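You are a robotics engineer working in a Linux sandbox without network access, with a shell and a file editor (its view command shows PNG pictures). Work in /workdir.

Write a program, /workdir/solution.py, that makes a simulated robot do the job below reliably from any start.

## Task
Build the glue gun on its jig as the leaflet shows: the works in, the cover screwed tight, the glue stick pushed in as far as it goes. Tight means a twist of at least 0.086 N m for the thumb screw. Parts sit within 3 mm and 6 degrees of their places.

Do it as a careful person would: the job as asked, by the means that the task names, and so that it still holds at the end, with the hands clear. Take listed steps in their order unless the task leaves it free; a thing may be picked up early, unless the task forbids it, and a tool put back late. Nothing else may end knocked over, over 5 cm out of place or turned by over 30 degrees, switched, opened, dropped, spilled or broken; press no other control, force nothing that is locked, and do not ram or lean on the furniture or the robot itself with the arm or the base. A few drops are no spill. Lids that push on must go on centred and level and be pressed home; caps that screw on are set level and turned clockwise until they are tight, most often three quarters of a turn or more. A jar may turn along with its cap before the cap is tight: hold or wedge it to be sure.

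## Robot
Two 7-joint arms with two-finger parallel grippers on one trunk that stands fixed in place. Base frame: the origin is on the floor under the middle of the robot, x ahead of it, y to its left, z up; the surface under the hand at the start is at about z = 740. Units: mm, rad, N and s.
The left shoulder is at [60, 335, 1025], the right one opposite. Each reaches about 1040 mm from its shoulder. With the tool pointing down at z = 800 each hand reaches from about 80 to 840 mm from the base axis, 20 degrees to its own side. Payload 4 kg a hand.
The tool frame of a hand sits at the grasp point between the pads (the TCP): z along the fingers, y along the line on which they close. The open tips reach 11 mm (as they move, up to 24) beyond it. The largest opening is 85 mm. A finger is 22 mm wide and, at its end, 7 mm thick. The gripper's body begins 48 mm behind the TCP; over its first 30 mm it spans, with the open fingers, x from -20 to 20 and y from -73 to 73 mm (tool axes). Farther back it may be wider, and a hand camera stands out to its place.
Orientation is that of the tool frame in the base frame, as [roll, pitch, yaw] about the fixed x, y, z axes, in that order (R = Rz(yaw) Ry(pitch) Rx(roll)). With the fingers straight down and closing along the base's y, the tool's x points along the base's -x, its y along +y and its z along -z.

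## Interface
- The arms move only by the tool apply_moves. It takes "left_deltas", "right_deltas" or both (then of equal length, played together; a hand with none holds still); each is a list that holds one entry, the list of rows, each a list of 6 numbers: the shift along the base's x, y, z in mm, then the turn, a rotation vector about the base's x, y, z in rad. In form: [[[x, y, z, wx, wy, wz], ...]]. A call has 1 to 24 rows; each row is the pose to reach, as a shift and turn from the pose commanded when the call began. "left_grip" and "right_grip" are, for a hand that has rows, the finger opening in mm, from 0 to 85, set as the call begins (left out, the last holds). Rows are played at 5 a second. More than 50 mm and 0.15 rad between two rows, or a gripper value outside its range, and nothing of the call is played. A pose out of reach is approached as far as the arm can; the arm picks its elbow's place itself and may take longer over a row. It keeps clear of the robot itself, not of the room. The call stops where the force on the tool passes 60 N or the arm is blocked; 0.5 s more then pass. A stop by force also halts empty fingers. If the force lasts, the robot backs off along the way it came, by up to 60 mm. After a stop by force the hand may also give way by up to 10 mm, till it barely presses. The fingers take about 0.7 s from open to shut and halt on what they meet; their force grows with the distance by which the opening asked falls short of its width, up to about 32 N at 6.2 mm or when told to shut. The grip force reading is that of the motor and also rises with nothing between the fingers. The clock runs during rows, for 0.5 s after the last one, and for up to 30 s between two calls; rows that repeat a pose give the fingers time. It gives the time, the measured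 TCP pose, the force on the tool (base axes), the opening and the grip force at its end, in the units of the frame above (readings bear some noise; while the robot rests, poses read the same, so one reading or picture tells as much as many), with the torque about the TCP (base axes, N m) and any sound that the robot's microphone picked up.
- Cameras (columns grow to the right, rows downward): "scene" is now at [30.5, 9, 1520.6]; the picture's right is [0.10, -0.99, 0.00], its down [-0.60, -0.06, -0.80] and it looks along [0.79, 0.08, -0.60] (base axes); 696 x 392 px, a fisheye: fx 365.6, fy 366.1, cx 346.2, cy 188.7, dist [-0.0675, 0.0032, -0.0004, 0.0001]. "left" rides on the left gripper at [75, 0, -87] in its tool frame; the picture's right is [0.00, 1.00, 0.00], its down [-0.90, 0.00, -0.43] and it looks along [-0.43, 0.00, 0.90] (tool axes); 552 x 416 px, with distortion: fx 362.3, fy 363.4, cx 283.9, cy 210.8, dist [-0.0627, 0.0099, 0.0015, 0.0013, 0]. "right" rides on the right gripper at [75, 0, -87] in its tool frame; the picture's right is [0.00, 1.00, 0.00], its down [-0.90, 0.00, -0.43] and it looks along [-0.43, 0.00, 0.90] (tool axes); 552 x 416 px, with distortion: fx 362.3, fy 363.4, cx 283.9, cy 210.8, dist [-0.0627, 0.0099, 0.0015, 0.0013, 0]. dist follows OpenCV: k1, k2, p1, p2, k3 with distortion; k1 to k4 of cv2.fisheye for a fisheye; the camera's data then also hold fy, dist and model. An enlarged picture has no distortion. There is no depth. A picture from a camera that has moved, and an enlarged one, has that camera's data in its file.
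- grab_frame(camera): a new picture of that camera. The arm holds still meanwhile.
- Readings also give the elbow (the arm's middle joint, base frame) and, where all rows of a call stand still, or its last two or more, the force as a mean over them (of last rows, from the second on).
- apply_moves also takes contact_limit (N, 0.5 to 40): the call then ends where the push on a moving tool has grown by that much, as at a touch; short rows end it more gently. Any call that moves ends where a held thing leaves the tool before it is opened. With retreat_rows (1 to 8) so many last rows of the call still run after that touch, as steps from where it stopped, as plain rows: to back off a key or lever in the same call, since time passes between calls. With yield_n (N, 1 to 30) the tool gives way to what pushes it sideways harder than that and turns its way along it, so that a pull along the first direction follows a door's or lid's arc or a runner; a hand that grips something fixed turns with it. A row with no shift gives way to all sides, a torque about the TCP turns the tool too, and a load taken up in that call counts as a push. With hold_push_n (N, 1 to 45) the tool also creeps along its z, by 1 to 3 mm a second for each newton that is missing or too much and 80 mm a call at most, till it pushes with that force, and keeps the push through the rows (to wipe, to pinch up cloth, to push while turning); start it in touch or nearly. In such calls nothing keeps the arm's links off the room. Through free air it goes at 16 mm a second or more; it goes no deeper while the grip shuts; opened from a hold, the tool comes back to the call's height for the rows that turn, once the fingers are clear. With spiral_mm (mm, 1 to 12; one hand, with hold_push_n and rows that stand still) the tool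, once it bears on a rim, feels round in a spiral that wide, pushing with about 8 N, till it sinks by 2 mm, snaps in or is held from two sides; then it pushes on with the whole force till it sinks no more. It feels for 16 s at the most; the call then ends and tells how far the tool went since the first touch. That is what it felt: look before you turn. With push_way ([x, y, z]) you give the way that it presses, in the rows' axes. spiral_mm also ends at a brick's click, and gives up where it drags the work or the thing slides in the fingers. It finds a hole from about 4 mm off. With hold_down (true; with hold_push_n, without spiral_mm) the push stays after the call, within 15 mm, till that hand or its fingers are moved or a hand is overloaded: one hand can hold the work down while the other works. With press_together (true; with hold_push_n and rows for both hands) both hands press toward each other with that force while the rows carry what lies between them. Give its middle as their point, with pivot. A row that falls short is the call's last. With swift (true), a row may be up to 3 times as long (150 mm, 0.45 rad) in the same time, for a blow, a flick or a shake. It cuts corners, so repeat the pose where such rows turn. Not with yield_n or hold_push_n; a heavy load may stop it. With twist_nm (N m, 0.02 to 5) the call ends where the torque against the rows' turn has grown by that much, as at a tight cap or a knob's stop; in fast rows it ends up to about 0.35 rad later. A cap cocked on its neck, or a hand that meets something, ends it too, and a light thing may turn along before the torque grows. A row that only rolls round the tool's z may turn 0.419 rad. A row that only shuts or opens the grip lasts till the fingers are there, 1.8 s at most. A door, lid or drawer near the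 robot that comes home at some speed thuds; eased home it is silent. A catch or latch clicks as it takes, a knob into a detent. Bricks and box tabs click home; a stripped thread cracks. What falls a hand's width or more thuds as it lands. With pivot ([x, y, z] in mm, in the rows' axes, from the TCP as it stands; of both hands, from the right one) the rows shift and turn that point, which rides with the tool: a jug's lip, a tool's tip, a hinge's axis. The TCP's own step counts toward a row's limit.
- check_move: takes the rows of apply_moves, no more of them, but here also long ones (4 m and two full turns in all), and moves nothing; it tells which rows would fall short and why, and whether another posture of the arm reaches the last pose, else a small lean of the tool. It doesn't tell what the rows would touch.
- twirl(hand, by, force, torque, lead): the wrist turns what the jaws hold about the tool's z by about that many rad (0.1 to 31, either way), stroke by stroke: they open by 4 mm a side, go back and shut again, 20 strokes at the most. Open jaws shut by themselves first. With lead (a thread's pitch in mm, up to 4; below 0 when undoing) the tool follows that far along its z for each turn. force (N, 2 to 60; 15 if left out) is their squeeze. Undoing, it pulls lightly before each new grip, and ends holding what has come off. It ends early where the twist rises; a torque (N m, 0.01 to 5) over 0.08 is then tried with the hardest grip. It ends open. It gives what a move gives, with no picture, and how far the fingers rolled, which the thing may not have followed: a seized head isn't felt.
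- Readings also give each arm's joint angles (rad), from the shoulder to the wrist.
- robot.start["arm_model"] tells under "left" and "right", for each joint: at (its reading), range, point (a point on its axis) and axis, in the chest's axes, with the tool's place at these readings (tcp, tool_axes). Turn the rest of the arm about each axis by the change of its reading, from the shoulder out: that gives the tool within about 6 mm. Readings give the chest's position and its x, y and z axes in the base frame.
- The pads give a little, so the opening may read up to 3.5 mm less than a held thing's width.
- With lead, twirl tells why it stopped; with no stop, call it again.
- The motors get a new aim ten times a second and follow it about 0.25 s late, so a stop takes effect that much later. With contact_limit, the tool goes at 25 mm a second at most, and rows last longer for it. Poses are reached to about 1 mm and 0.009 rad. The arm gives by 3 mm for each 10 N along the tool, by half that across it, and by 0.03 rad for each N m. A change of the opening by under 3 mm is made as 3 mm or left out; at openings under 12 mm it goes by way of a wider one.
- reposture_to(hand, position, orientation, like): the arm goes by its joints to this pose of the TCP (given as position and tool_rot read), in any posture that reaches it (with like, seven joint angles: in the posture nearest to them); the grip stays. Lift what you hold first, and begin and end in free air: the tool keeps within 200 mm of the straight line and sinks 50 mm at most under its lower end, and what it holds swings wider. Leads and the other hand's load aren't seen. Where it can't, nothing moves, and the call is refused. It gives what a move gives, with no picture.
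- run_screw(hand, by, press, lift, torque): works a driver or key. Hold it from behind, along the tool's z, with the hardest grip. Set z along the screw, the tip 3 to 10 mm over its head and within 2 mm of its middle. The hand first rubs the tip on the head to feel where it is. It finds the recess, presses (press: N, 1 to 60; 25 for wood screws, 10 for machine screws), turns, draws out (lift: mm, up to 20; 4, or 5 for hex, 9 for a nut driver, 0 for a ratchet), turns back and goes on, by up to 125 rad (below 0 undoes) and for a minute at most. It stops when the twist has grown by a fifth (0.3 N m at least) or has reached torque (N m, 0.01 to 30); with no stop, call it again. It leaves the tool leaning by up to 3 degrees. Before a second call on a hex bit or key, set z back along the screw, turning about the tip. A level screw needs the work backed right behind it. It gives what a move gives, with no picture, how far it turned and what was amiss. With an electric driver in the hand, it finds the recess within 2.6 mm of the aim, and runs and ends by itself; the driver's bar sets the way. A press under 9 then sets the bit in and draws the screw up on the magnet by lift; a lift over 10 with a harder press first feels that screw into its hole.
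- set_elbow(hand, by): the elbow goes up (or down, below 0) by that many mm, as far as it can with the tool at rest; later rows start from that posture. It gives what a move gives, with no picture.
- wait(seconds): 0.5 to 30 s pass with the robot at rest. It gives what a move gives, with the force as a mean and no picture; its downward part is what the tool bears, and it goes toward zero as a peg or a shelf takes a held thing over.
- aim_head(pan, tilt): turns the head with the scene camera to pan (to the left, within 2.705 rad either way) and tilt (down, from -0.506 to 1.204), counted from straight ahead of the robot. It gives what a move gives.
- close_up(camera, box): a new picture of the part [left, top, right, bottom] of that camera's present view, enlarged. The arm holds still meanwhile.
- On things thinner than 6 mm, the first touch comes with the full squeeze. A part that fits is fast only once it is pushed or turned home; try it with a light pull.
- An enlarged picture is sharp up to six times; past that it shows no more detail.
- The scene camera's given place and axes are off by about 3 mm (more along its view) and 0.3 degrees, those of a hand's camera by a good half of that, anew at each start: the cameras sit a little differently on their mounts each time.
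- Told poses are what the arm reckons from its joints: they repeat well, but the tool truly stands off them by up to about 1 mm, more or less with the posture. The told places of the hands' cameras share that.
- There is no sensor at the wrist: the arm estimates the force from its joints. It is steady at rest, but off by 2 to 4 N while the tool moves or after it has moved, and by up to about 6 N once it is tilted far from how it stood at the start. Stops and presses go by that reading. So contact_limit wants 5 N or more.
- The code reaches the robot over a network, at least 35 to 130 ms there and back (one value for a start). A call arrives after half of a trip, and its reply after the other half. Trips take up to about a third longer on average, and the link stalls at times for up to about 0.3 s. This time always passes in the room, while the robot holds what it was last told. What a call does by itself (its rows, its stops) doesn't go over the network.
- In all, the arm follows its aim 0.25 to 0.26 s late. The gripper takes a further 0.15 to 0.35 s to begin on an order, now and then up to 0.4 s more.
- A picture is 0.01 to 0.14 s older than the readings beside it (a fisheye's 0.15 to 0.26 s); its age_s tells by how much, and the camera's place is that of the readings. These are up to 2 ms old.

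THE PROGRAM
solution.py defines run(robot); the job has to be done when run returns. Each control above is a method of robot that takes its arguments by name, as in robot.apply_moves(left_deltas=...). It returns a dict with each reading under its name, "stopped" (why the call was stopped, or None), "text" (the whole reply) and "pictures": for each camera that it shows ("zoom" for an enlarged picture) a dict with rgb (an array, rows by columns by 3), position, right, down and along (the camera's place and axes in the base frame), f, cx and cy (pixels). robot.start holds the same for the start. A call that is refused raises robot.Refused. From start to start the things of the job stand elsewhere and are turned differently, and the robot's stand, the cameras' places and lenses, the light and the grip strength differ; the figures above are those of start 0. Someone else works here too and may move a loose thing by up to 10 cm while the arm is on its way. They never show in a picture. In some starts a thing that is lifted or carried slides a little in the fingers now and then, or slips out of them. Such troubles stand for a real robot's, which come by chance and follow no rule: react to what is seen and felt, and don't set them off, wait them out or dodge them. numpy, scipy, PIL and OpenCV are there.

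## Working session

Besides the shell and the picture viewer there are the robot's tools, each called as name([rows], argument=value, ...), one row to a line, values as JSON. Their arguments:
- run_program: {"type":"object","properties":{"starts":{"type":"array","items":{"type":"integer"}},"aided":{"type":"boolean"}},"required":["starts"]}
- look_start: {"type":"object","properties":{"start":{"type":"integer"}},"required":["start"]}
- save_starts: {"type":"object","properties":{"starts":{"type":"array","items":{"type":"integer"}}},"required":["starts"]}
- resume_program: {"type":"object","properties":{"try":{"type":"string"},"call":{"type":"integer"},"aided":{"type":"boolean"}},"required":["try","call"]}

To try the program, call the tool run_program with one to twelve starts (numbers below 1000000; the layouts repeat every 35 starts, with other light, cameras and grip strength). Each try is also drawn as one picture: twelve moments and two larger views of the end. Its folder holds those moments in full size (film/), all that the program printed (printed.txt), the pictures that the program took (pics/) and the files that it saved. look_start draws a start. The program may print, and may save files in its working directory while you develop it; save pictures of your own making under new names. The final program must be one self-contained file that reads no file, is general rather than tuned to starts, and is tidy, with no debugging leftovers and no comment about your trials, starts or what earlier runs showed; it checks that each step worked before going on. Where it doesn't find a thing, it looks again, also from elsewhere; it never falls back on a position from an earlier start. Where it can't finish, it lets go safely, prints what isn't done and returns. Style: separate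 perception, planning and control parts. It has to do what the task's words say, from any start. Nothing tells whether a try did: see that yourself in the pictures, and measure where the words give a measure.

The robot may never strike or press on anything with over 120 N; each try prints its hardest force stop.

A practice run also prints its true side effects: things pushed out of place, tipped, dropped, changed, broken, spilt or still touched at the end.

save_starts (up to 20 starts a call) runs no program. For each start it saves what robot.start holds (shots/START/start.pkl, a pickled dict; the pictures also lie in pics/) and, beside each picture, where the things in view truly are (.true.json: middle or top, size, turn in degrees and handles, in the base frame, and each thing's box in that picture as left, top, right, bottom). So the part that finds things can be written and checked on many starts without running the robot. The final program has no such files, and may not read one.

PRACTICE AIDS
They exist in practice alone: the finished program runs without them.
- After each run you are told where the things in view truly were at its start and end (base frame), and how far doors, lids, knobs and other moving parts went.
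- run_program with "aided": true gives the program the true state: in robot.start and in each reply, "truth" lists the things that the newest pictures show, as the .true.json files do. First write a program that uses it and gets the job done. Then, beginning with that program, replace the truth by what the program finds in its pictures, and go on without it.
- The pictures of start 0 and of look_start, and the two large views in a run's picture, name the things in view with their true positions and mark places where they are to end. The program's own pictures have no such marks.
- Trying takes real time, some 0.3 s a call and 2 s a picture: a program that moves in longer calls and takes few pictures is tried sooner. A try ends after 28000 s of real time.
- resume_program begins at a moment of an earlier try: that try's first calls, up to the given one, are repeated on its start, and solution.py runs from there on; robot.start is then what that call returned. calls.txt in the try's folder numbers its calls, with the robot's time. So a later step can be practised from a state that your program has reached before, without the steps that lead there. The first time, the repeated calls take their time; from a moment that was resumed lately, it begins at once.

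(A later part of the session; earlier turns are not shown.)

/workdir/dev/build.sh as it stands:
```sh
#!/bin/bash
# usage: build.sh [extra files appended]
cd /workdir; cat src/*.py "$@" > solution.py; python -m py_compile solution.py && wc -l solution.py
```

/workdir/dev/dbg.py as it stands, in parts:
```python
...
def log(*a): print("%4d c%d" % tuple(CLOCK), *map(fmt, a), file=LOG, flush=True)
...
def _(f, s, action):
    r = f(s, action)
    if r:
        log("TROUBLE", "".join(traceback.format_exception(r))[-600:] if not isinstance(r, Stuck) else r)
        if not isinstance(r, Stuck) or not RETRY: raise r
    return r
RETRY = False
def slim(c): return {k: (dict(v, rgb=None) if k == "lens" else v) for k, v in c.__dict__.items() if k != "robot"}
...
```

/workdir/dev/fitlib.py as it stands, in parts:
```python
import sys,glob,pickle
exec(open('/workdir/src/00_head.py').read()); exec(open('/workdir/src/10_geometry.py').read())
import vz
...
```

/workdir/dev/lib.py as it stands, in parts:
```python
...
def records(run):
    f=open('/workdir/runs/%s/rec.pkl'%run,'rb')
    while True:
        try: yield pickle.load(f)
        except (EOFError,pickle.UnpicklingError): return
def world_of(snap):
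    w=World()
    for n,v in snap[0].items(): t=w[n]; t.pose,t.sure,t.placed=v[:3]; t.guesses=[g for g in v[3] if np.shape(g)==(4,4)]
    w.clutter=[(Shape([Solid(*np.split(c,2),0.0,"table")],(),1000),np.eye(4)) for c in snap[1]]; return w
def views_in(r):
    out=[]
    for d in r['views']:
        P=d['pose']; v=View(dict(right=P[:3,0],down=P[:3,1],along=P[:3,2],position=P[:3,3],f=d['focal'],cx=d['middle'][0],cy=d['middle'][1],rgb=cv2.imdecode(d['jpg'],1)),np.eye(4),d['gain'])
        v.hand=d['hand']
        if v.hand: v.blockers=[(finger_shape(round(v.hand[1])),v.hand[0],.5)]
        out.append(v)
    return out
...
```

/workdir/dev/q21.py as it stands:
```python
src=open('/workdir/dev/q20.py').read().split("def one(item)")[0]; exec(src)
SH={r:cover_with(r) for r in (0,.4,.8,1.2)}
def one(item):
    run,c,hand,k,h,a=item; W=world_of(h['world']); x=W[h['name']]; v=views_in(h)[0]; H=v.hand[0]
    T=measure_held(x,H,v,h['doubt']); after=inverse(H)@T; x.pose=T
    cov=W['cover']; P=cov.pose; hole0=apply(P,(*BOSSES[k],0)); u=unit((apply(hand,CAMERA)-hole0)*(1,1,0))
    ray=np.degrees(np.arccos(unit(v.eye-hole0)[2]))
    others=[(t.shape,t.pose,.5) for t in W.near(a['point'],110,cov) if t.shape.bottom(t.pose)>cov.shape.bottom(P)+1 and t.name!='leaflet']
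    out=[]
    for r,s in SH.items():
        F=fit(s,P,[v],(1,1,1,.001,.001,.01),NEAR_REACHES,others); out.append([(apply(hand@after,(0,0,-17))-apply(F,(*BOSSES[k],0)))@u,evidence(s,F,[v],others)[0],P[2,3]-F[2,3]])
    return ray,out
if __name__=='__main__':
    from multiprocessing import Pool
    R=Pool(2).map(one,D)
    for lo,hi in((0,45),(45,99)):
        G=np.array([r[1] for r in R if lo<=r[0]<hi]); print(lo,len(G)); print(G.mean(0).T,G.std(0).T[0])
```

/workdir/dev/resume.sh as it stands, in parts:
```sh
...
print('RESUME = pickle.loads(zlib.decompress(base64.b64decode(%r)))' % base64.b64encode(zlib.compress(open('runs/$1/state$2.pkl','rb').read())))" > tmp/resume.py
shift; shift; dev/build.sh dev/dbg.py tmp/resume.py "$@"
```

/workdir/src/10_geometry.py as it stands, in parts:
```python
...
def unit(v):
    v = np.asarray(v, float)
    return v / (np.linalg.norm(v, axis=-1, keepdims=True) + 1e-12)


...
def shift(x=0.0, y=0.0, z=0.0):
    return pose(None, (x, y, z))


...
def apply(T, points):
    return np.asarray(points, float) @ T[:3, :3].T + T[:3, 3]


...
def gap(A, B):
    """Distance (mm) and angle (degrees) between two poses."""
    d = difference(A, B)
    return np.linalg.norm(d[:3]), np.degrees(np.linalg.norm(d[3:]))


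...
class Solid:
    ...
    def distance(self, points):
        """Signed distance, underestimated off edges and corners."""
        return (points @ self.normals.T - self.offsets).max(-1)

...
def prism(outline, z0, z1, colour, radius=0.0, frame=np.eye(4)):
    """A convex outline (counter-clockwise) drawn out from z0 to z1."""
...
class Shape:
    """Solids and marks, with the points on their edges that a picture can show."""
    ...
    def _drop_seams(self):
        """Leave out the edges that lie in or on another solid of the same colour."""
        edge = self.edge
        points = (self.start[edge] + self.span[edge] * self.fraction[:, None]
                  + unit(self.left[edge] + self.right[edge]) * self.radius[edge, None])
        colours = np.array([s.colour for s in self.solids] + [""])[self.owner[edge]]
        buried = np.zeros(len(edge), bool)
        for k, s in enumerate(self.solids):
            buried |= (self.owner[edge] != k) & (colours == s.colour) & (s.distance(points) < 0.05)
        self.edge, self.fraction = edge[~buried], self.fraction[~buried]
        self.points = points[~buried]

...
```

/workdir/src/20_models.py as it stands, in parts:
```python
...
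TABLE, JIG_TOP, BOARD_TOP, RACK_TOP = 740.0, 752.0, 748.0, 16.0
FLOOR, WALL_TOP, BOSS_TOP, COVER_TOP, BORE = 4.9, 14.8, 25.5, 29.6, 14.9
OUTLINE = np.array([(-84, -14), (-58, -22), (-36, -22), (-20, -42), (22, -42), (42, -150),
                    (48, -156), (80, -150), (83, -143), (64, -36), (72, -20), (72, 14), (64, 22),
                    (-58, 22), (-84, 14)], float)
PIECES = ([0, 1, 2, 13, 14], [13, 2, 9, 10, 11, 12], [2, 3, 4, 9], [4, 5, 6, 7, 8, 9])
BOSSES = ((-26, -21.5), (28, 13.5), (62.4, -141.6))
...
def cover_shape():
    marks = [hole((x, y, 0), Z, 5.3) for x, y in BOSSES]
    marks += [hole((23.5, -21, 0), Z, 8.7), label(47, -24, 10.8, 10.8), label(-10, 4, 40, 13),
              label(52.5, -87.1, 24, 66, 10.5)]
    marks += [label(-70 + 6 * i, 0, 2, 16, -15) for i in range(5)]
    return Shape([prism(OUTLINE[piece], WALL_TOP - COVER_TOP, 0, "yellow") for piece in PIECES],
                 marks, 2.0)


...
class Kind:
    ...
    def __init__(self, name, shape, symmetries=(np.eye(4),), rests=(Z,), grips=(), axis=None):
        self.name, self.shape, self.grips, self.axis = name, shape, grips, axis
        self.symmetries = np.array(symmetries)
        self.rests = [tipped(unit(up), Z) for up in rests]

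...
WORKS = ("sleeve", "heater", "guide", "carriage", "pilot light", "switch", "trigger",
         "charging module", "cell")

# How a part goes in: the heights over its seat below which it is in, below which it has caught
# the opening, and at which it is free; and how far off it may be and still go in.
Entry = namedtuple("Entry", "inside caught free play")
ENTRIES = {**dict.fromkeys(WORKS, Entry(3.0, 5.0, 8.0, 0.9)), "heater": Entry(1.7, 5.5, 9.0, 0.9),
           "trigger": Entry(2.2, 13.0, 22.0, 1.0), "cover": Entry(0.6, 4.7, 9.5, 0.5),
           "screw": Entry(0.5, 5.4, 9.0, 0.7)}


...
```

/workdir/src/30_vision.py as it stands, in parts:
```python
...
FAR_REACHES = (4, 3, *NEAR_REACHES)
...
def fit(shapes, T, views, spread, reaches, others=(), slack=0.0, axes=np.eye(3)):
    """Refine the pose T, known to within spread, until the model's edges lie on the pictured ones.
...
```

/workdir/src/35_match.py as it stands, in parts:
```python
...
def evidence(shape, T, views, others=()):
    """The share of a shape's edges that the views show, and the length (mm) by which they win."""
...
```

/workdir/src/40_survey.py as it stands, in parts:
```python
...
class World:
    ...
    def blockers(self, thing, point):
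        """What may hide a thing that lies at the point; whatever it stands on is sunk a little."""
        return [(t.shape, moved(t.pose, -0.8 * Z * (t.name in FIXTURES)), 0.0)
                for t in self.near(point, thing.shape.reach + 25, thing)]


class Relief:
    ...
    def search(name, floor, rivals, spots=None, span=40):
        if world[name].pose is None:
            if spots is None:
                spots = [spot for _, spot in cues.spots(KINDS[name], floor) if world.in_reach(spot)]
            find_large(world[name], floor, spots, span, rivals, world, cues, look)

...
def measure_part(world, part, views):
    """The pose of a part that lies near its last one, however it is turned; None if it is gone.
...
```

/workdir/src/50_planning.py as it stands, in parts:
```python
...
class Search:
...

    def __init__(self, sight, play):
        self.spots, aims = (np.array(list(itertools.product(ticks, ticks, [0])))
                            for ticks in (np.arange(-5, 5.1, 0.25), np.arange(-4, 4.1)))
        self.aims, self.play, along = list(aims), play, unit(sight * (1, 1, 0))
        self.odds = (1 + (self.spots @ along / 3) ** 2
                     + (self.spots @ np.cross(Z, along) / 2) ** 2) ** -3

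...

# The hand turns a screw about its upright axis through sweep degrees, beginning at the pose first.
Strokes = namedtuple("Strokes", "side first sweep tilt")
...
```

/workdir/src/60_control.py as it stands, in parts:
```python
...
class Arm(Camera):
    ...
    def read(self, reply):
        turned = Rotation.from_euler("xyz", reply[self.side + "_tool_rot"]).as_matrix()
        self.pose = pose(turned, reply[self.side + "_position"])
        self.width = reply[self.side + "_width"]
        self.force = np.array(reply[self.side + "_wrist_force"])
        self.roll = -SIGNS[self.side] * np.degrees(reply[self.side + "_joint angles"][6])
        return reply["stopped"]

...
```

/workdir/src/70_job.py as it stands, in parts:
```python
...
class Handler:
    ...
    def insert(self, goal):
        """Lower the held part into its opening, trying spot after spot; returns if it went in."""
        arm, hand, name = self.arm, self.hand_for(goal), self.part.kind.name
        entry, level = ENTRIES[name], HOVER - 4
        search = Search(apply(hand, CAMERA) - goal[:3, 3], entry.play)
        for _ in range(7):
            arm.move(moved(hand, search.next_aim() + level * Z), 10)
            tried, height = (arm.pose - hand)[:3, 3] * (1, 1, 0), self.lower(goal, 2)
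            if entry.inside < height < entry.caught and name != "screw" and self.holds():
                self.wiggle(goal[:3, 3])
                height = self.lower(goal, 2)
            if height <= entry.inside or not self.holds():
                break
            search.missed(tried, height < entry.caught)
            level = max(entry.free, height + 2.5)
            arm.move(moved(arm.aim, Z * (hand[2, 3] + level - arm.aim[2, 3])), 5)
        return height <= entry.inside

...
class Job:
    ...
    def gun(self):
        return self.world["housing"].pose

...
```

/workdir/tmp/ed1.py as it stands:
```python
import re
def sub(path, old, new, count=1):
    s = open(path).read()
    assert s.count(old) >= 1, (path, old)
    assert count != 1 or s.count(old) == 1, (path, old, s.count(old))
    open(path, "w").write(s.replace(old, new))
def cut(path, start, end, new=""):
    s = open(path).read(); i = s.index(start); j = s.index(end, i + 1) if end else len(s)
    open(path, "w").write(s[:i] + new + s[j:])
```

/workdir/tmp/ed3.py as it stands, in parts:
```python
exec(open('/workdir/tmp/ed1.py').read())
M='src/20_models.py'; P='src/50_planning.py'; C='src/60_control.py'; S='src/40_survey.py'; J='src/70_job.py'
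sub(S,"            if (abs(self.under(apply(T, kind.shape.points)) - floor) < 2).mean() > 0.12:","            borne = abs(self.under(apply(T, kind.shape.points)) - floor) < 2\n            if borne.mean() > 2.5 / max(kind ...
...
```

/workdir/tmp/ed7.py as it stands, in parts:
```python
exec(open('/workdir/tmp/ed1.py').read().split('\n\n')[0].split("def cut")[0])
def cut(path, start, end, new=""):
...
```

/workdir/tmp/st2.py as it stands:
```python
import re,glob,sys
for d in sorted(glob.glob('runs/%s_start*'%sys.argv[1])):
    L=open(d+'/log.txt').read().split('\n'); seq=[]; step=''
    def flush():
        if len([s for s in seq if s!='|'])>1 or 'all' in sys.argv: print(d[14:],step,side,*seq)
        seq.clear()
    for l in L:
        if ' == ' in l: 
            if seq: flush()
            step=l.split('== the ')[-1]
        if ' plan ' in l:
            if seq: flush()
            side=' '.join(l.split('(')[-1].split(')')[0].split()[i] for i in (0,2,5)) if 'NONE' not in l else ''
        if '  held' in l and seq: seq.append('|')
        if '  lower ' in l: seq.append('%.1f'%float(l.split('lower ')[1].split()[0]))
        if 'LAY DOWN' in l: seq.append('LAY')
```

```bash
cd /workdir && cp -r src old/src_040 && python - <<'E'
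exec(open('tmp/ed1.py').read())
sub('src/10_geometry.py','''            buried |= (self.owner[edge] != k) & (colours == s.colour) & (s.distance(points) < 0.05)
''','''            buried |= ((self.owner[edge] != k) & (colours == s.colour)
                       & (s.distance(points) < 0.05 + 0.4 * self.radius[edge]))
''')
E
sed -i 's/for r in (0,.4,.8,1.2)/for r in (0,.6,1.0,1.4)/' dev/q21.py; time OMP_NUM_THREADS=1 python dev/q21.py
```

```text
0 23
[[ 0.25   0.117 -0.003 -0.123]
 [ 0.703  0.724  0.728  0.726]
 [ 0.608  0.222 -0.079 -0.372]] [0.6   0.618 0.61  0.602]
45 28
[[ 0.936  0.496  0.186 -0.109]
 [ 0.705  0.739  0.747  0.745]
 [ 0.588  0.253  0.024 -0.194]] [0.997 0.954 0.948 0.939]
real	0m5.108s
user	0m8.434s
sys	0m0.179s
```

```bash
cd /workdir && python - <<'E'
exec(open('tmp/ed1.py').read())
sub('src/20_models.py','''    return Shape([prism(OUTLINE[piece], WALL_TOP - COVER_TOP, 0, "yellow") for piece in PIECES],
                 marks, 2.0)
''','''    solids = [prism(OUTLINE[piece], WALL_TOP - COVER_TOP, 0, "yellow", 1.0) for piece in PIECES]
    return Shape(solids, marks, 2.0)
''')
sub('src/20_models.py','''# How a part goes in: the heights over its seat below which it is in, below which it has caught
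# the opening, and at which it is free; and how far off it may be and still go in.
Entry = namedtuple("Entry", "inside caught free play")
ENTRIES = {**dict.fromkeys(WORKS, Entry(3.0, 5.0, 8.0, 0.9)), "heater": Entry(1.7, 5.5, 9.0, 0.9),
           "trigger": Entry(2.2, 13.0, 22.0, 1.0), "cover": Entry(0.6, 4.7, 9.5, 0.5),
           "screw": Entry(0.5, 5.4, 9.0, 0.7)}
''','''# How a part goes in: the heights over its seat below which it is in, below which it has caught
# the opening, and at which it is free; how far off it may be to go in, and to be caught.
Entry = namedtuple("Entry", "inside caught free play catch")
ENTRIES = {**dict.fromkeys(WORKS, Entry(3.0, 5.0, 8.0, 0.9, 1.5)),
           "heater": Entry(1.7, 5.5, 9.0, 0.9, 1.7), "trigger": Entry(2.2, 13.0, 22.0, 1.0, 1.6),
           "cover": Entry(0.6, 4.7, 9.5, 0.5, 1.3), "screw": Entry(0.5, 5.4, 9.0, 0.7, 2.1)}
''')
cut('src/50_planning.py','    def __init__(self, sight, play):','# The hand turns a screw','''    def __init__(self, sight, entry):
        self.spots, aims = (np.array(list(itertools.product(ticks, ticks, [0])))
                            for ticks in (np.arange(-5, 5.1, 0.25), np.arange(-4, 4.1)))
        self.aims, self.entry, along = list(aims), entry, unit(sight * (1, 1, 0))
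        self.odds = (1 + (self.spots @ along / 2.4) ** 2
                     + (self.spots @ np.cross(Z, along) / 1.6) ** 2) ** -3

    def around(self, offset, radius, blur=0.15):
        return expit((radius - np.linalg.norm(self.spots - offset, axis=1)) / blur)

    def next_aim(self):
        chances = [self.odds @ self.around(aim, self.entry.play) for aim in self.aims]
        return self.aims.pop(np.argmax(chances))

    def missed(self, offset, caught):
        close = self.around(offset, self.entry.catch, 0.3)
        self.odds *= 1.05 - self.around(offset, self.entry.play)
        self.odds *= 0.08 + close if caught else 1.25 - close


''')
sub('src/70_job.py','goal[:3, 3], entry.play)\n        for _ in range(7):','goal[:3, 3], entry)\n        for _ in range(9):')
E
cat > dev/q22.py <<'E'
exec(open('/workdir/dev/lib.py').read())
from multiprocessing import Pool
import re
cv2.setNumThreads(1)
def one(run):
    out=[]; L=open('/workdir/runs/%s/log.txt'%run).read().split('\n')
    for r in records(run):
        if r['what']=='part' and r['name']=='cover':
            W=world_of(r['world']); x=W['cover']
            old=[l for l in L if ' c%d '%r['call'] in l and 'measure' in l][0]; m=re.search(r'(ok|NOTFOUND) \((.*?)\) at \[(.*?)\]',old)
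            T=measure_part(W,x,views_in(r))
            out.append('%s c%d old %s (%s) %s | new %s %s %s'%(run,r['call'],m[1],m[2],m[3],np.round(x.quality[:2],2),None if T is None else apply(T,x.shape.centre).round(1),None if T is None else (apply(T,np.c_[BOSSES,np.zeros(3)])[:,2]-JIG_TOP-COVER_TOP).round(1)))
    return '\n'.join(out)
with Pool(2) as p: print(*[x for x in p.map(one,[os.path.basename(d) for d in sorted(glob.glob('/workdir/runs/0[34][90]_*')) if '030' not in d],1) if x],sep='\n')
E
time OMP_NUM_THREADS=1 python dev/q22.py
```

```text
039_start0 c284 old ok (0.64 0.30 False)  667.3 -278.4  754.9 | new [0.64 0.38] [ 667.3 -278.4  755.5] [-18.8 -18.8 -18.8]
039_start0 c331 old ok (0.61 0.50 False)  667.6 -278.7  754.5 | new [0.62 0.58] [ 667.5 -278.6  755.2] [-19.1 -19.1 -19.2]
039_start0 c344 old NOTFOUND (0.25 0.30 False)  669.2 -183.   760.1 | new [0.26 0.38] None None
039_start0 c381 old ok (0.61 0.30 False)  669.6 -274.1  755.6 | new [0.6  0.38] [ 669.5 -274.1  756. ] [-18.4 -18.4 -18.3]
039_start0 c435 old ok (0.64 0.50 False)  669.7 -274.1  754.7 | new [0.63 0.58] [ 669.6 -274.1  755.2] [-19.2 -19.2 -19.2]
039_start0 c450 old ok (0.69 0.50 False) 673.8 -26.  774.3 | new [0.71 0.58] [673.8 -26.  775.1] [0.8 0.8 0.8]
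039_start1 c328 old ok (0.68 0.30 False)  616.  -327.4  755.1 | new [0.69 0.38] [ 616.  -327.4  755.6] [-18.7 -18.7 -18.7]
039_start1 c372 old ok (0.62 0.58 False)  615.8 -327.6  755.  | new [0.63 0.59] [ 615.8 -327.6  755.4] [-19. -19. -19.]
039_start1 c387 old ok (0.71 0.50 False) 622.9 -76.1 774.2 | new [0.72 0.58] [622.9 -76.1 775. ] [0.7 0.7 0.7]
039_start14 c333 old ok (0.65 0.54 False)  666.7 -229.7  754.9 | new [0.68 0.54] [ 666.7 -229.8  755.7] [-18.6 -18.6 -18.6]
039_start14 c378 old ok (0.65 0.69 False)  666.7 -229.9  754.9 | new [0.67 0.68] [ 666.5 -229.9  755.7] [-18.7 -18.7 -18.7]
039_start14 c401 old ok (0.73 0.50 False) 674.   22.  776.7 | new [0.85 0.58] [674.1  21.7 775.9] [2.1 4.6 1.3]
039_start14 c423 old ok (0.71 0.50 False) 673.7  21.7 776.6 | new [0.83 0.58] [673.8  21.4 775.9] [2.1 4.6 1.3]
039_start14 c445 old ok (0.81 0.50 False) 674.1  21.5 776.7 | new [0.85 0.58] [674.1  21.5 777.3] [2.5 4.5 4.5]
039_start14 c491 old ok (0.79 0.50 False) 673.9  21.  776.6 | new [0.84 0.58] [673.9  21.1 777.4] [2.5 4.7 4.4]
039_start14 c534 old ok (0.78 0.50 False) 673.8  21.  776.5 | new [0.83 0.58] [673.8  21.1 777.2] [2.5 4.6 4.2]
039_start14 c579 old ok (0.78 0.50 False) 673.9  21.  776.5 | new [0.85 0.58] [673.9  21.1 777.3] [2.5 4.7 4.3]
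039_start14 c600 old ok (0.80 0.50 False) 673.7  20.9 776.4 | new [0.82 0.58] [673.7  20.9 777.1] [1.7 1.2 4.4]
039_start14 c621 old ok (0.79 0.50 False) 673.8  20.4 776.2 | new [0.83 0.58] [673.8  20.5 776.9] [1.7 1.2 4.1]
039_start14 c653 old ok (0.76 0.50 False) 673.5  21.9 774.4 | new [0.8  0.58] [673.5  21.9 775.1] [0.8 0.8 0.8]
039_start15 c542 old ok (0.67 0.42 False)  616.  -328.7  754.9 | new [0.66 0.55] [ 616.  -328.8  755.2] [-19.1 -19.2 -19.1]
039_start15 c595 old ok (0.62 0.66 False)  616.2 -329.1  755.2 | new [0.62 0.68] [ 616.2 -329.1  755.6] [-18.7 -18.7 -18.7]
039_start15 c610 old ok (0.67 0.50 False) 624.  -76.4 773.9 | new [0.71 0.58] [624.  -76.4 774.8] [0.5 0.5 0.4]
039_start19 c396 old ok (0.73 0.61 False)  666.6 -378.4  754.8 | new [0.74 0.62] [ 666.6 -378.4  755.7] [-18.7 -18.7 -18.7]
039_start19 c440 old ok (0.59 0.79 False)  666.2 -377.6  754.8 | new [0.55 0.81] [ 666.2 -377.6  755.6] [-18.8 -18.8 -18.7]
039_start19 c455 old ok (0.55 0.50 False)  673.4 -125.9  774.5 | new [0.5  0.58] [ 673.4 -125.9  775.3] [1. 1. 1.]
039_start2 c280 old ok (0.72 0.80 False)  616.2 -279.1  755.  | new [0.74 0.81] [ 616.1 -279.2  755.7] [-18.7 -18.7 -18.6]
039_start2 c324 old ok (0.70 1.00 False)  616.3 -279.1  754.8 | new [0.72 1.01] [ 616.3 -279.2  755.5] [-18.8 -18.8 -18.7]
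039_start2 c340 old ok (0.73 0.58 False) 623.4 -28.7 774.4 | new [0.77 0.58] [623.3 -28.6 775.2] [0.8 0.8 0.9]
039_start3 c286 old ok (0.63 0.30 False)  617.2 -328.7  755.  | new [0.6  0.38] [ 617.  -328.7  755.8] [-18.6 -18.6 -18.6]
039_start3 c331 old ok (0.53 0.50 False)  617.6 -328.7  754.9 | new [0.53 0.58] [ 617.6 -328.6  755.5] [-18.9 -18.9 -18.9]
039_start3 c348 old ok (0.72 0.50 False) 623.9 -77.4 774.2 | new [0.74 0.58] [624.  -77.4 775. ] [0.7 0.7 0.6]
039_start4 c314 old ok (0.67 0.35 False)  622.5 -283.9  755.  | new [0.69 0.38] [ 622.4 -283.9  755.7] [-18.7 -18.7 -18.6]
039_start4 c358 old ok (0.69 0.50 False)  622.5 -283.9  754.7 | new [0.7  0.58] [ 622.5 -283.9  755.4] [-18.9 -18.9 -18.9]
039_start4 c374 old ok (0.72 0.50 False) 622.9 -27.1 774.3 | new [0.73 0.58] [622.9 -27.1 775.1] [0.8 0.8 0.8]
039_start5 c396 old ok (0.72 0.40 False)  616.9 -278.6  755.3 | new [0.73 0.39] [ 616.8 -278.7  755.9] [-18.4 -18.4 -18.5]
039_start5 c440 old ok (0.70 0.58 False)  616.9 -278.4  754.9 | new [0.71 0.58] [ 616.8 -278.5  755.6] [-18.7 -18.7 -18.8]
039_start5 c459 old ok (0.71 0.50 False) 624.4 -26.9 774.1 | new [0.73 0.58] [624.4 -26.8 774.9] [0.6 0.6 0.5]
039_start6 c251 old ok (0.66 0.30 False)  666.8 -178.7  755.2 | new [0.71 0.38] [ 666.7 -178.7  755.8] [-18.5 -18.5 -18.6]
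039_start6 c296 old ok (0.62 0.51 False)  666.6 -178.6  755.1 | new [0.64 0.58] [ 666.6 -178.6  755.7] [-18.7 -18.6 -18.7]
039_start6 c319 old ok (0.71 0.50 False) 673.9  72.1 774.4 | new [0.76 0.58] [674.   72.1 775.2] [0.9 0.9 0.8]
039_start7 c306 old ok (0.69 0.30 False)  615.7 -278.6  755.  | new [0.71 0.38] [ 615.7 -278.6  755.6] [-18.8 -18.8 -18.8]
039_start7 c359 old ok (0.63 0.53 False)  615.8 -278.5  755.2 | new [0.65 0.58] [ 615.8 -278.5  755.7] [-18.7 -18.7 -18.7]
039_start7 c374 old ok (0.70 0.50 False) 623.5 -27.7 774.2 | new [0.73 0.58] [623.5 -27.7 775. ] [0.6 0.7 0.7]
039_start8 c270 old ok (0.66 0.30 False)  642.6 -229.   755.4 | new [0.69 0.38] [ 642.6 -229.   755.8] [-18.6 -18.6 -18.5]
039_start8 c315 old ok (0.68 0.50 False)  642.6 -229.   755.4 | new [0.7  0.58] [ 642.6 -229.   755.6] [-18.7 -18.7 -18.7]
039_start8 c331 old ok (0.76 0.50 False) 673.6  22.8 774.5 | new [0.78 0.58] [673.6  22.7 775.3] [0.9 0.9 0.9]
040_start1 c162 old ok (0.68 0.38 False)  616.3 -327.9  754.9 | new [0.69 0.38] [ 616.3 -328.   755.3] [-19. -19. -19.]
040_start1 c182 old ok (0.61 0.62 False)  616.3 -327.5  754.8 | new [0.61 0.62] [ 616.2 -327.4  755.3] [-19. -19. -19.]
040_start1 c197 old ok (0.70 0.58 False) 623.9 -76.4 774.1 | new [0.72 0.58] [623.9 -76.3 775. ] [0.6 0.6 0.6]
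040_start14 c169 old ok (0.54 0.39 False)  667.  -229.7  755.6 | new [0.55 0.42] [ 666.9 -229.7  756.3] [-18.  -18.  -18.1]
040_start14 c190 old ok (0.67 0.70 False)  666.5 -229.7  754.8 | new [0.7  0.69] [ 666.5 -229.8  755.6] [-18.8 -18.8 -18.8]
040_start14 c206 old ok (0.77 0.58 False) 674.4  23.  774.2 | new [0.83 0.58] [674.4  23.1 775.1] [0.8 0.8 0.8]
040_start15 c187 old ok (0.65 0.53 False)  616.4 -328.9  755.  | new [0.68 0.55] [ 616.4 -328.9  755.5] [-18.9 -18.9 -18.8]
040_start15 c207 old ok (0.61 0.68 False)  616.4 -328.9  754.9 | new [0.62 0.69] [ 616.3 -328.9  755.5] [-18.9 -18.8 -18.8]
040_start15 c225 old ok (0.68 0.58 False) 624.1 -76.8 773.9 | new [0.7  0.58] [624.1 -76.8 774.8] [0.4 0.4 0.4]
040_start2 c135 old ok (0.72 0.77 False)  616.1 -278.8  754.7 | new [0.65 0.81] [ 616.1 -278.9  755.4] [-19.  -18.9 -18.9]
040_start2 c155 old ok (0.61 1.01 False)  616.2 -278.7  754.7 | new [0.65 1.01] [ 616.2 -278.8  755.4] [-18.9 -18.9 -18.9]
040_start2 c171 old ok (0.73 0.58 False) 623.7 -28.  774.2 | new [0.76 0.58] [623.7 -28.  775.1] [0.7 0.8 0.8]
040_start3 c140 old ok (0.60 0.41 False)  615.8 -328.1  755.2 | new [0.6  0.42] [ 615.7 -328.1  755.7] [-18.7 -18.7 -18.6]
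040_start3 c160 old ok (0.54 0.58 False)  616.  -327.8  755.2 | new [0.55 0.6 ] [ 615.9 -327.8  755.7] [-18.7 -18.7 -18.6]
040_start3 c176 old ok (0.65 0.58 False) 622.8 -76.5 774.2 | new [0.65 0.58] [622.8 -76.5 775. ] [0.6 0.6 0.6]
040_start5 c244 old ok (0.68 0.38 False)  616.8 -278.3  755.3 | new [0.69 0.38] [ 616.7 -278.3  755.9] [-18.5 -18.5 -18.5]
040_start5 c264 old ok (0.67 0.58 False)  616.8 -278.5  755.2 | new [0.67 0.58] [ 616.8 -278.6  755.9] [-18.5 -18.5 -18.5]
040_start5 c280 old ok (0.68 0.58 False) 624.  -26.8 773.9 | new [0.72 0.58] [624.  -26.8 774.8] [0.5 0.5 0.4]
040_start7 c149 old ok (0.70 0.38 False)  617.  -278.7  754.8 | new [0.72 0.38] [ 617.  -278.7  755.3] [-19. -19. -19.]
040_start7 c169 old ok (0.62 0.58 False)  617.2 -278.5  754.5 | new [0.69 0.58] [ 617.1 -278.5  755.1] [-19.2 -19.2 -19.2]
040_start7 c189 old ok (0.70 0.58 False) 624.4 -27.6 775.6 | new [0.79 0.58] [624.3 -27.6 776.8] [1.5 0.9 4. ]
040_start8 c168 old ok (0.63 0.38 False)  642.6 -228.9  755.  | new [0.67 0.38] [ 642.5 -228.9  755.4] [-18.9 -18.9 -18.9]
040_start8 c189 old ok (0.65 0.58 False)  642.5 -228.9  755.  | new [0.68 0.58] [ 642.5 -229.   755.3] [-19. -19. -19.]
040_start8 c205 old ok (0.76 0.58 False) 674.   22.7 774.5 | new [0.78 0.58] [674.   22.7 775.3] [0.9 1.  1. ]
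real	1m27.686s
user	2m51.269s
sys	0m1.087s
```

```bash
cd /workdir && sed -n '/== the cover/,/== the screw 1/p' runs/040_start7/log.txt | tail -22 | cut -c1-220; grep -n "anchor cover" runs/040_start7/log.txt | cut -c1-150 | head -20
```

```text
 250 c153   error sleeve ([ 0.5 -0.1 -0. ] [-0.  -0.   0.6]) 
 258 c157   anchor housing (0.73 466.35) [0.1 0.1 0. ] rise -0.07 
 258 c157   measure heater ok (0.74 0.96 False) at [691.8  48.9 766.6] moved [-0.1  0.  -0.2] up (-0.00 -0.00 1.00) (n24 n25)
 258 c157   error heater ([ 0.3  0.4 -0.3] [-0.  0. -0.]) 
 265 c161   anchor housing (0.75 1117.48) [-0.1 -0.1 -0.1] rise 0.25 
 265 c161   measure guide ok (0.75 0.98 False) at [690.5 -81.7 766.8] moved [-0.3 -0.1  0.2] up (-0.00 -0.00 1.00) (n26 n27)
 265 c161   error guide ([-0.1  0.2 -0.1] [ 0.  -0.   0.3]) 
 271 c165   anchor housing (0.69 877.52) [0.  0.1 0.1] rise 0.08 
 271 c165   measure carriage ok (0.82 1.04 False) at [690.6 -31.8 766.8] moved [ 0.   0.1 -0.2] up (0.00 0.00 1.00) (n28 n29)
 271 c165   error carriage ([ 0.  -0.2 -0.1] [-0.   0.   0.8]) 
 280 c169   measure cover ok (0.62 0.58 False) at [ 617.2 -278.5  754.5] moved [ 0.2  0.2 -0.9] up (-0.00 -0.00 1.00) (n30 n31)
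 280 c169  plan cover (right 42.50 final 1.91 0 0) 0.1s
 297 c175  pick ((0.68 304.94) (1.25 0.32)) width 42.50 
 299 c177   held ((0.76 248.58) (0.76 248.87)) [-0.2 -0.6  0.4 -0.1  0.2 -0. ] n32
 299 c177   anchor housing (0.81 112.26) [ 0.2 -0.6  0. ] rise 0.49 
 306 c180    feel again 2 False [-0.9 -0.4  5.1]
 306 c180   lower 2.44 xy [ 0.8  0.5  0.1 -0.3 -0.2] F [-0.9 -0.4  5.1]
 313 c183   lower 0.44 xy [-0.2  0.4  0.1  0.2 -0.2] F [-4.5  0.3  1.6]
 322 c189   anchor jig (0.72 553.65) [-0.6 -0.9  0. ] rise 0.63 
 322 c189   measure cover ok (0.70 0.58 False) at [624.4 -27.6 775.6] moved [ 0.5 -0.8  0.8] up (0.00 -0.00 1.00) (n33 n34)
 322 c189   error cover ([0.4 0.4 1.3] [-0. -0. -0.]) [1.4 1.4 1.4]
 322 c189 == the screw 1
95: 381 c217   anchor cover (0.66 254.17) [ 0.3 -1.4 -0.1] rise 0.84 
105: 407 c236   anchor cover (0.79 463.76) [ 0.2  1.7 -0. ] rise -0.64 
118: 473 c266   anchor cover (0.66 102.25) [-0.6 -0.4 -0.1] rise -0.19 
125: 496 c281   anchor cover (0.66 279.75) [-0.1  0.2  0.5] rise 0.55 
133: 514 c292   anchor cover (0.68 107.59) [ 0.5 -0.4 -0.4] rise 1.11 
135: 525 c300   anchor cover (0.67 251.42) [-0.7  2.   0.5] rise 0.15 
143: 557 c314   anchor cover (0.64 45.78) [-1.  -0.6  0.2] rise 0.06 
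162: 622 c342   anchor cover (0.46 192.09) [-1.6  3.4  0.9] rise 0.43 n59
```

```bash
cd /workdir && cat > dev/q23.py <<'E'
exec(open('/workdir/dev/lib.py').read())
from multiprocessing import Pool
import re
cv2.setNumThreads(1)
def one(run):
    out=[]
    for r in records(run):
        if r['what']=='part' and r['name']=='cover':
            W=world_of(r['world']); x=W['cover']; views=views_in(r); gun=W['housing'].pose
            if gap(x.pose,gun)[0]>40: continue
            others=W.blockers(x,x.centre); s=''
            for tilt in (1e-3,.02):
              for z in (0.7,2.5):
                T=fit(x.shape,gun@shift(z=COVER_TOP+z),views,(2,2,2,tilt,tilt,.02),FAR_REACHES,others,.4)
                e=evidence(x.shape,T,views,others)
                s+=' | %.2f %4d %s'%(*e,(apply(T,np.c_[BOSSES,np.zeros(3)])[:,2]-JIG_TOP-COVER_TOP).round(1))
            out.append('%-11s c%d'%(run,r['call'])+s)
    return '\n'.join(out)
with Pool(2) as p: print(*[x for x in p.map(one,[os.path.basename(d) for d in sorted(glob.glob('/workdir/runs/0[34][890]_*')) if '030' not in d],1) if x],sep='\n')
E
time OMP_NUM_THREADS=1 python dev/q23.py; sed -n '/== the screw 1/,$p' runs/040_start7/log.txt | grep -E "lower|error|==" | cut -c1-140
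```

```text
038_start0  c366 | 0.75  793 [0.8 0.8 0.8] | 0.75  794 [0.9 0.9 0.8] | 0.75  796 [0.9 0.8 0.7] | 0.75  797 [0.9 0.9 0.7]
038_start14 c422 | 0.72  744 [2.7 2.8 2.8] | 0.72  740 [2.8 2.8 2.8] | 0.84  946 [2.  4.4 1.4] | 0.84  949 [2.1 4.5 1.4]
038_start14 c443 | 0.84  956 [0.8 0.8 0.8] | 0.84  958 [0.8 0.8 0.8] | 0.84  957 [0.7 0.9 0.7] | 0.84  959 [0.8 0.9 0.7]
038_start19 c534 | 0.74  741 [0.9 0.9 0.9] | 0.74  743 [1.  1.  0.9] | 0.74  742 [0.9 1.  0.8] | 0.74  744 [1.  1.  0.8]
038_start2  c296 | 0.61  578 [1.  1.  1.1] | 0.61  574 [1.  1.1 1.2] | 0.63  606 [0.7 1.  1.3] | 0.63  602 [0.7 1.1 1.3]
038_start4  c359 | 0.75  823 [0.8 0.8 0.8] | 0.75  822 [0.8 0.8 0.9] | 0.75  824 [0.7 0.8 0.8] | 0.75  824 [0.7 0.9 0.9]
038_start6  c303 | 0.62  549 [2.7 2.8 2.7] | 0.61  548 [2.8 2.8 2.8] | 0.71  695 [2.1 4.4 1.4] | 0.71  698 [2.2 4.4 1.4]
038_start6  c321 | 0.69  678 [1.9 1.9 2.1] | 0.69  685 [2.  2.  2.2] | 0.77  821 [1.8 1.3 4. ] | 0.77  823 [1.9 1.3 4. ]
038_start6  c336 | 0.75  787 [1.  1.  0.9] | 0.75  790 [1.  1.  0.9] | 0.75  792 [1.  1.1 0.7] | 0.76  794 [1.  1.1 0.8]
038_start8  c380 | 0.77  835 [1. 1. 1.] | 0.77  834 [1. 1. 1.] | 0.77  839 [0.8 1.  1.1] | 0.77  839 [0.9 1.1 1.1]
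039_start0  c450 | 0.71  741 [0.8 0.8 0.7] | 0.71  739 [0.8 0.8 0.8] | 0.71  743 [0.8 0.8 0.7] | 0.71  743 [0.8 0.8 0.7]
039_start1  c387 | 0.72  819 [0.7 0.7 0.7] | 0.72  819 [0.7 0.7 0.7] | 0.72  818 [0.7 0.7 0.7] | 0.72  817 [0.8 0.7 0.8]
039_start14 c401 | 0.72  745 [2.8 2.8 2.8] | 0.72  741 [2.8 2.9 2.8] | 0.84  942 [2.  4.5 1.4] | 0.85  944 [2.1 4.5 1.4]
039_start14 c423 | 0.70  701 [2.8 2.8 2.8] | 0.70  696 [2.8 2.9 2.9] | 0.83  912 [2.1 4.5 1.4] | 0.83  913 [2.1 4.5 1.4]
039_start14 c445 | 0.68  675 [3.7 3.7 3.8] | 0.68  672 [3.7 3.8 3.9] | 0.85  946 [2.4 4.3 4.4] | 0.85  946 [2.5 4.4 4.5]
039_start14 c491 | 0.67  651 [3.7 3.8 3.9] | 0.67  647 [3.8 3.9 4. ] | 0.83  930 [2.5 4.5 4.4] | 0.84  931 [2.5 4.6 4.4]
039_start14 c534 | 0.65  622 [3.7 3.7 3.8] | 0.65  620 [3.8 3.8 3.9] | 0.83  922 [2.4 4.5 4.2] | 0.83  923 [2.5 4.6 4.2]
039_start14 c579 | 0.68  674 [3.6 3.7 3.8] | 0.68  671 [3.7 3.8 3.9] | 0.85  954 [2.4 4.5 4.2] | 0.85  958 [2.5 4.6 4.3]
039_start14 c600 | 0.75  787 [1.8 1.8 2.1] | 0.75  790 [1.9 1.9 2.1] | 0.82  911 [1.7 1.2 4.3] | 0.82  910 [1.8 1.2 4.4]
039_start14 c621 | 0.76  805 [1.8 1.8 2. ] | 0.76  808 [1.9 1.9 2.1] | 0.83  923 [1.7 1.2 4.1] | 0.83  924 [1.7 1.2 4.1]
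039_start14 c653 | 0.80  885 [0.8 0.8 0.8] | 0.80  886 [0.8 0.9 0.8] | 0.80  887 [0.7 0.9 0.6] | 0.80  889 [0.8 1.  0.6]
039_start15 c610 | 0.71  795 [0.4 0.4 0.4] | 0.71  799 [0.5 0.5 0.4] | 0.71  801 [0.5 0.5 0.3] | 0.71  805 [0.5 0.5 0.3]
039_start19 c455 | 0.49  332 [1. 1. 1.] | 0.49  324 [1.1 1.1 1. ] | 0.50  333 [1.  1.2 0.8] | 0.49  326 [1.1 1.2 0.8]
039_start2  c340 | 0.77  859 [0.8 0.8 0.9] | 0.77  860 [0.8 0.8 0.9] | 0.77  860 [0.6 0.8 1. ] | 0.77  862 [0.6 0.8 1. ]
039_start3  c348 | 0.74  797 [0.7 0.7 0.6] | 0.74  799 [0.7 0.7 0.7] | 0.74  798 [0.7 0.7 0.6] | 0.74  799 [0.7 0.8 0.6]
039_start4  c374 | 0.73  794 [0.8 0.8 0.8] | 0.73  792 [0.8 0.8 0.9] | 0.73  794 [0.7 0.8 0.9] | 0.73  794 [0.7 0.8 0.9]
039_start5  c459 | 0.73  796 [0.5 0.5 0.5] | 0.73  799 [0.6 0.6 0.6] | 0.73  798 [0.6 0.6 0.4] | 0.73  801 [0.6 0.6 0.5]
039_start6  c319 | 0.76  796 [0.9 0.9 0.8] | 0.76  800 [0.9 0.9 0.9] | 0.76  799 [0.9 1.  0.7] | 0.76  802 [1.  1.1 0.7]
039_start7  c374 | 0.72  778 [0.6 0.6 0.6] | 0.72  782 [0.7 0.7 0.7] | 0.72  776 [0.5 0.7 0.6] | 0.72  781 [0.6 0.7 0.6]
039_start8  c331 | 0.78  864 [0.9 0.9 0.9] | 0.78  864 [0.9 1.  1. ] | 0.78  865 [0.7 0.9 1. ] | 0.78  866 [0.8 1.  1.1]
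040_start1  c197 | 0.72  827 [0.6 0.6 0.6] | 0.72  829 [0.7 0.7 0.7] | 0.72  828 [0.7 0.7 0.6] | 0.72  830 [0.7 0.7 0.6]
040_start14 c206 | 0.83  932 [0.8 0.8 0.8] | 0.83  933 [0.9 0.9 0.8] | 0.83  932 [0.8 0.9 0.6] | 0.83  933 [0.8 0.9 0.7]
040_start15 c225 | 0.69  783 [0.4 0.5 0.4] | 0.70  785 [0.5 0.5 0.5] | 0.70  784 [0.5 0.5 0.4] | 0.70  786 [0.5 0.5 0.4]
040_start2  c171 | 0.76  852 [0.7 0.7 0.8] | 0.76  854 [0.8 0.8 0.8] | 0.76  856 [0.5 0.7 0.9] | 0.76  859 [0.6 0.8 0.9]
040_start3  c176 | 0.65  691 [0.6 0.6 0.6] | 0.65  690 [0.7 0.7 0.7] | 0.65  690 [0.6 0.6 0.6] | 0.65  688 [0.7 0.7 0.7]
040_start5  c280 | 0.71  771 [0.4 0.5 0.4] | 0.72  775 [0.5 0.5 0.4] | 0.72  779 [0.5 0.6 0.1] | 0.72  785 [0.5 0.7 0.1]
040_start7  c189 | 0.72  786 [1.8 1.7 1.9] | 0.73  793 [1.8 1.8 2. ] | 0.79  911 [1.5 0.9 3.9] | 0.80  916 [1.6 1.  4. ]
040_start8  c205 | 0.78  869 [0.9 0.9 1. ] | 0.78  869 [1. 1. 1.] | 0.78  868 [0.8 1.  1.1] | 0.78  869 [0.9 1.  1.1]
 322 c189 == the screw 1
 351 c202   lower 0.08 xy [-0.3  0.1  0.3 -0.2  0. ] F [-1.3  1.8 -0.3]
 386 c220   lower 7.56 xy [ 0.3 -0.3  0.2  0.1  0.3] F [-1.4 -0.8  0.8]
 391 c224   lower 7.36 xy [ 0.6 -2.   0.  -0.1  0.2] F [-0.9 -0.8  1.1]
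 395 c227   lower 1.66 xy [ 0.1  2.  -0.2 -0.2  0. ] F [-3.   0.9  5.8]
 398 c230   lower -1.94 xy [-1.1  2.   0.  -0.2  0.1] F [-2.1 -0.8  0.7]
 407 c236   error screw 1 ([ 0.3 -1.1  3.2] [-0. -0.  0.]) 
 407 c236 == the screw 2
 443 c251   lower 0.10 xy [-0.3 -0.4  0.3 -0.   0.2] F [-2.5  0.1  2.8]
 477 c268   lower 2.05 xy [ 0.1  0.2 -0.1  0.  -0. ] F [-2.3  0.4  7.1]
 482 c272   lower 6.65 xy [ 0.5 -1.4 -0.2 -0.4 -0.1] F [-1.5 -1.3  1.7]
 486 c275   lower -2.05 xy [-0.1  1.2  0.1  0.1 -0. ] F [-1.9 -0.2  2.3]
 496 c281   error screw 2 ([-0.1  0.   4.8] [-0. -0. -0.]) 
 496 c281 == the screw 3
 517 c294   lower -2.09 xy [ 0.  -0.4  0.2  0.1 -0.2] F [-1.  -1.4 -0.3]
 525 c300   error screw 3 ([0.5 0.2 5.4] [-0.  0. -0.]) 
 525 c300 == the glue stick
 622 c342   error stick ([-42.8   0.    0.1] [-0.  -0.  -0.7]) 
 628 c343 == end
real	0m18.309s
user	0m33.928s
sys	0m0.765s
```

```bash
cd /workdir && for s in 1 2 3 5 7 8 14 15; do echo "s$s: $(sed -n '/== the cover/,/== the screw 1/p' runs/040_start$s/log.txt | grep -E 'lower|held' | sed -E 's/.*(lower [-0-9.]+).*F(.*)/\1 F\2/; s/.*held.*\)\) (\[.*\]).*/held \1/' | tr '\n' ';')"; done; for s in 0 1 2 3 4 5 6 7 8 15 19; do echo "s$s: $(sed -n '/== the cover/,/== the screw 1/p' runs/039_start$s/log.txt | grep -E 'lower' | sed -E 's/.*(lower [-0-9.]+).*F(.*)/\1 F\2/' | tr '\n' ';')"; done
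```

```text
s1: held [-0.3 -0.1  0.4 -0.1  0.1  0.1];lower -0.43 F [-0.9  0.6  4.7];
s2: held [ 0.2 -0.1  0.4 -0.1  0.1  0. ];lower -0.83 F [-1.6 -0.8  4.3];
s3: held [-0.3 -0.8  0.9  0.   0.2 -0.2];lower -0.81 F [1.5 0.9 1.8];
s5: held [ 0.1 -0.8  0.8  0.   0.5 -0. ];lower -1.30 F [-2.9  0.9  0. ];
s7: held [-0.2 -0.6  0.4 -0.1  0.2 -0. ];lower 2.44 F [-0.9 -0.4  5.1];lower 0.44 F [-4.5  0.3  1.6];
s8: held [-0.2 -0.1  1.1  0.   0.1  0.1];lower -1.03 F [0.3 0.4 1.3];
s14: held [ 0.2 -0.9  0.7  0.1  0.2 -0.3];lower -1.37 F [-2.8 -1.2  1.9];
s15: held [-0.4 -0.2  0.3 -0.   0.3  0.1];lower 1.15 F [-0.6 -2.2  5.9];lower -0.05 F [ 0.3 -0.6  4.5];
s0: lower -0.52 F [-0.6 -0.2  0.5];
s1: lower -0.67 F [0.1 0.8 1.9];
s2: lower -1.38 F [-0.6  0.7  1.4];
s3: lower -0.88 F [-0.5  1.4  1.7];
s4: lower -0.67 F [-1.  -0.9  3.8];
s5: lower 2.58 F [0.2 1.5 4.4];lower -0.92 F [-0.8  2.2  1. ];
s6: lower 1.76 F [-0.1 -2.1  3.3];lower 1.56 F [-2.6 -0.8  3.6];lower 0.36 F [-2.1 -0.9  2.7];
s7: lower -1.29 F [ 0.  -1.   4.5];
s8: lower -1.01 F [-1.   0.2  2. ];
s15: lower -0.88 F [1.6 0.4 3.9];
s19: lower 0.07 F [2.7 1.8 4.8];
```

```bash
cd /workdir && python - <<'E'
exec(open('tmp/ed1.py').read())
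sub('src/20_models.py','Entry(0.6, 4.7, 9.5, 0.5, 1.3)','Entry(1.1, 5.3, 10.0, 0.5, 1.3)')
sub('src/70_job.py','if entry.inside < height < entry.caught and','if entry.inside - 1 < height < entry.caught and')
sub('dev/dbg.py','RETRY = False','RETRY = True')
sub('dev/dbg.py','if not isinstance(r, Stuck) or not RETRY: raise r','if not RETRY: raise r')
E
python tmp/st2.py 040 all | head -30; dev/build.sh dev/dbg.py
```

```text
1 sleeve left final 9 6.2 6.0 0.5
1 heater left final 9 0.3
1 guide left stage 49 0.4
1 guide right final 0 -0.0
1 carriage right final 20 0.7
1 cover right final 0 -0.4
1 screw 1 right stage 0 0.1
1 screw 1 right final 39 2.5 2.3 2.4 2.1 2.3 2.3 -2.5
1 screw 2 right final 39 6.9 7.0 2.4 2.6 -2.1
1 screw 3 right final 0 -2.1
14 sleeve left final 35 3.0
14 sleeve right final 45 -0.5
14 heater left stage 10 0.7
14 heater left final 14 0.5
14 guide left final 15 0.0
14 carriage left final 9 -0.3
14 cover right final 5 -1.4
14 screw 1 left final 39 6.6 -2.0
14 screw 2 right final 54 1.8 9.2 LAY
14 screw 3 right final 0 -1.9
15 sleeve left final 9 0.3
15 heater left final 5 0.4
15 guide right final 14 5.4 0.1
15 carriage right stage 19 2.6
15 carriage right stage 50 1.1
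15 carriage right final 0 8.2 8.1 7.8 8.0 2.0
15 cover right final 0 1.1 -0.1
15 screw 1 left stage 55 -0.6
15 screw 1 left final 39 7.4 7.1 2.1 -1.2
15 screw 2 right final 40 2.2 6.7 2.1 -2.2
2643 solution.py
```

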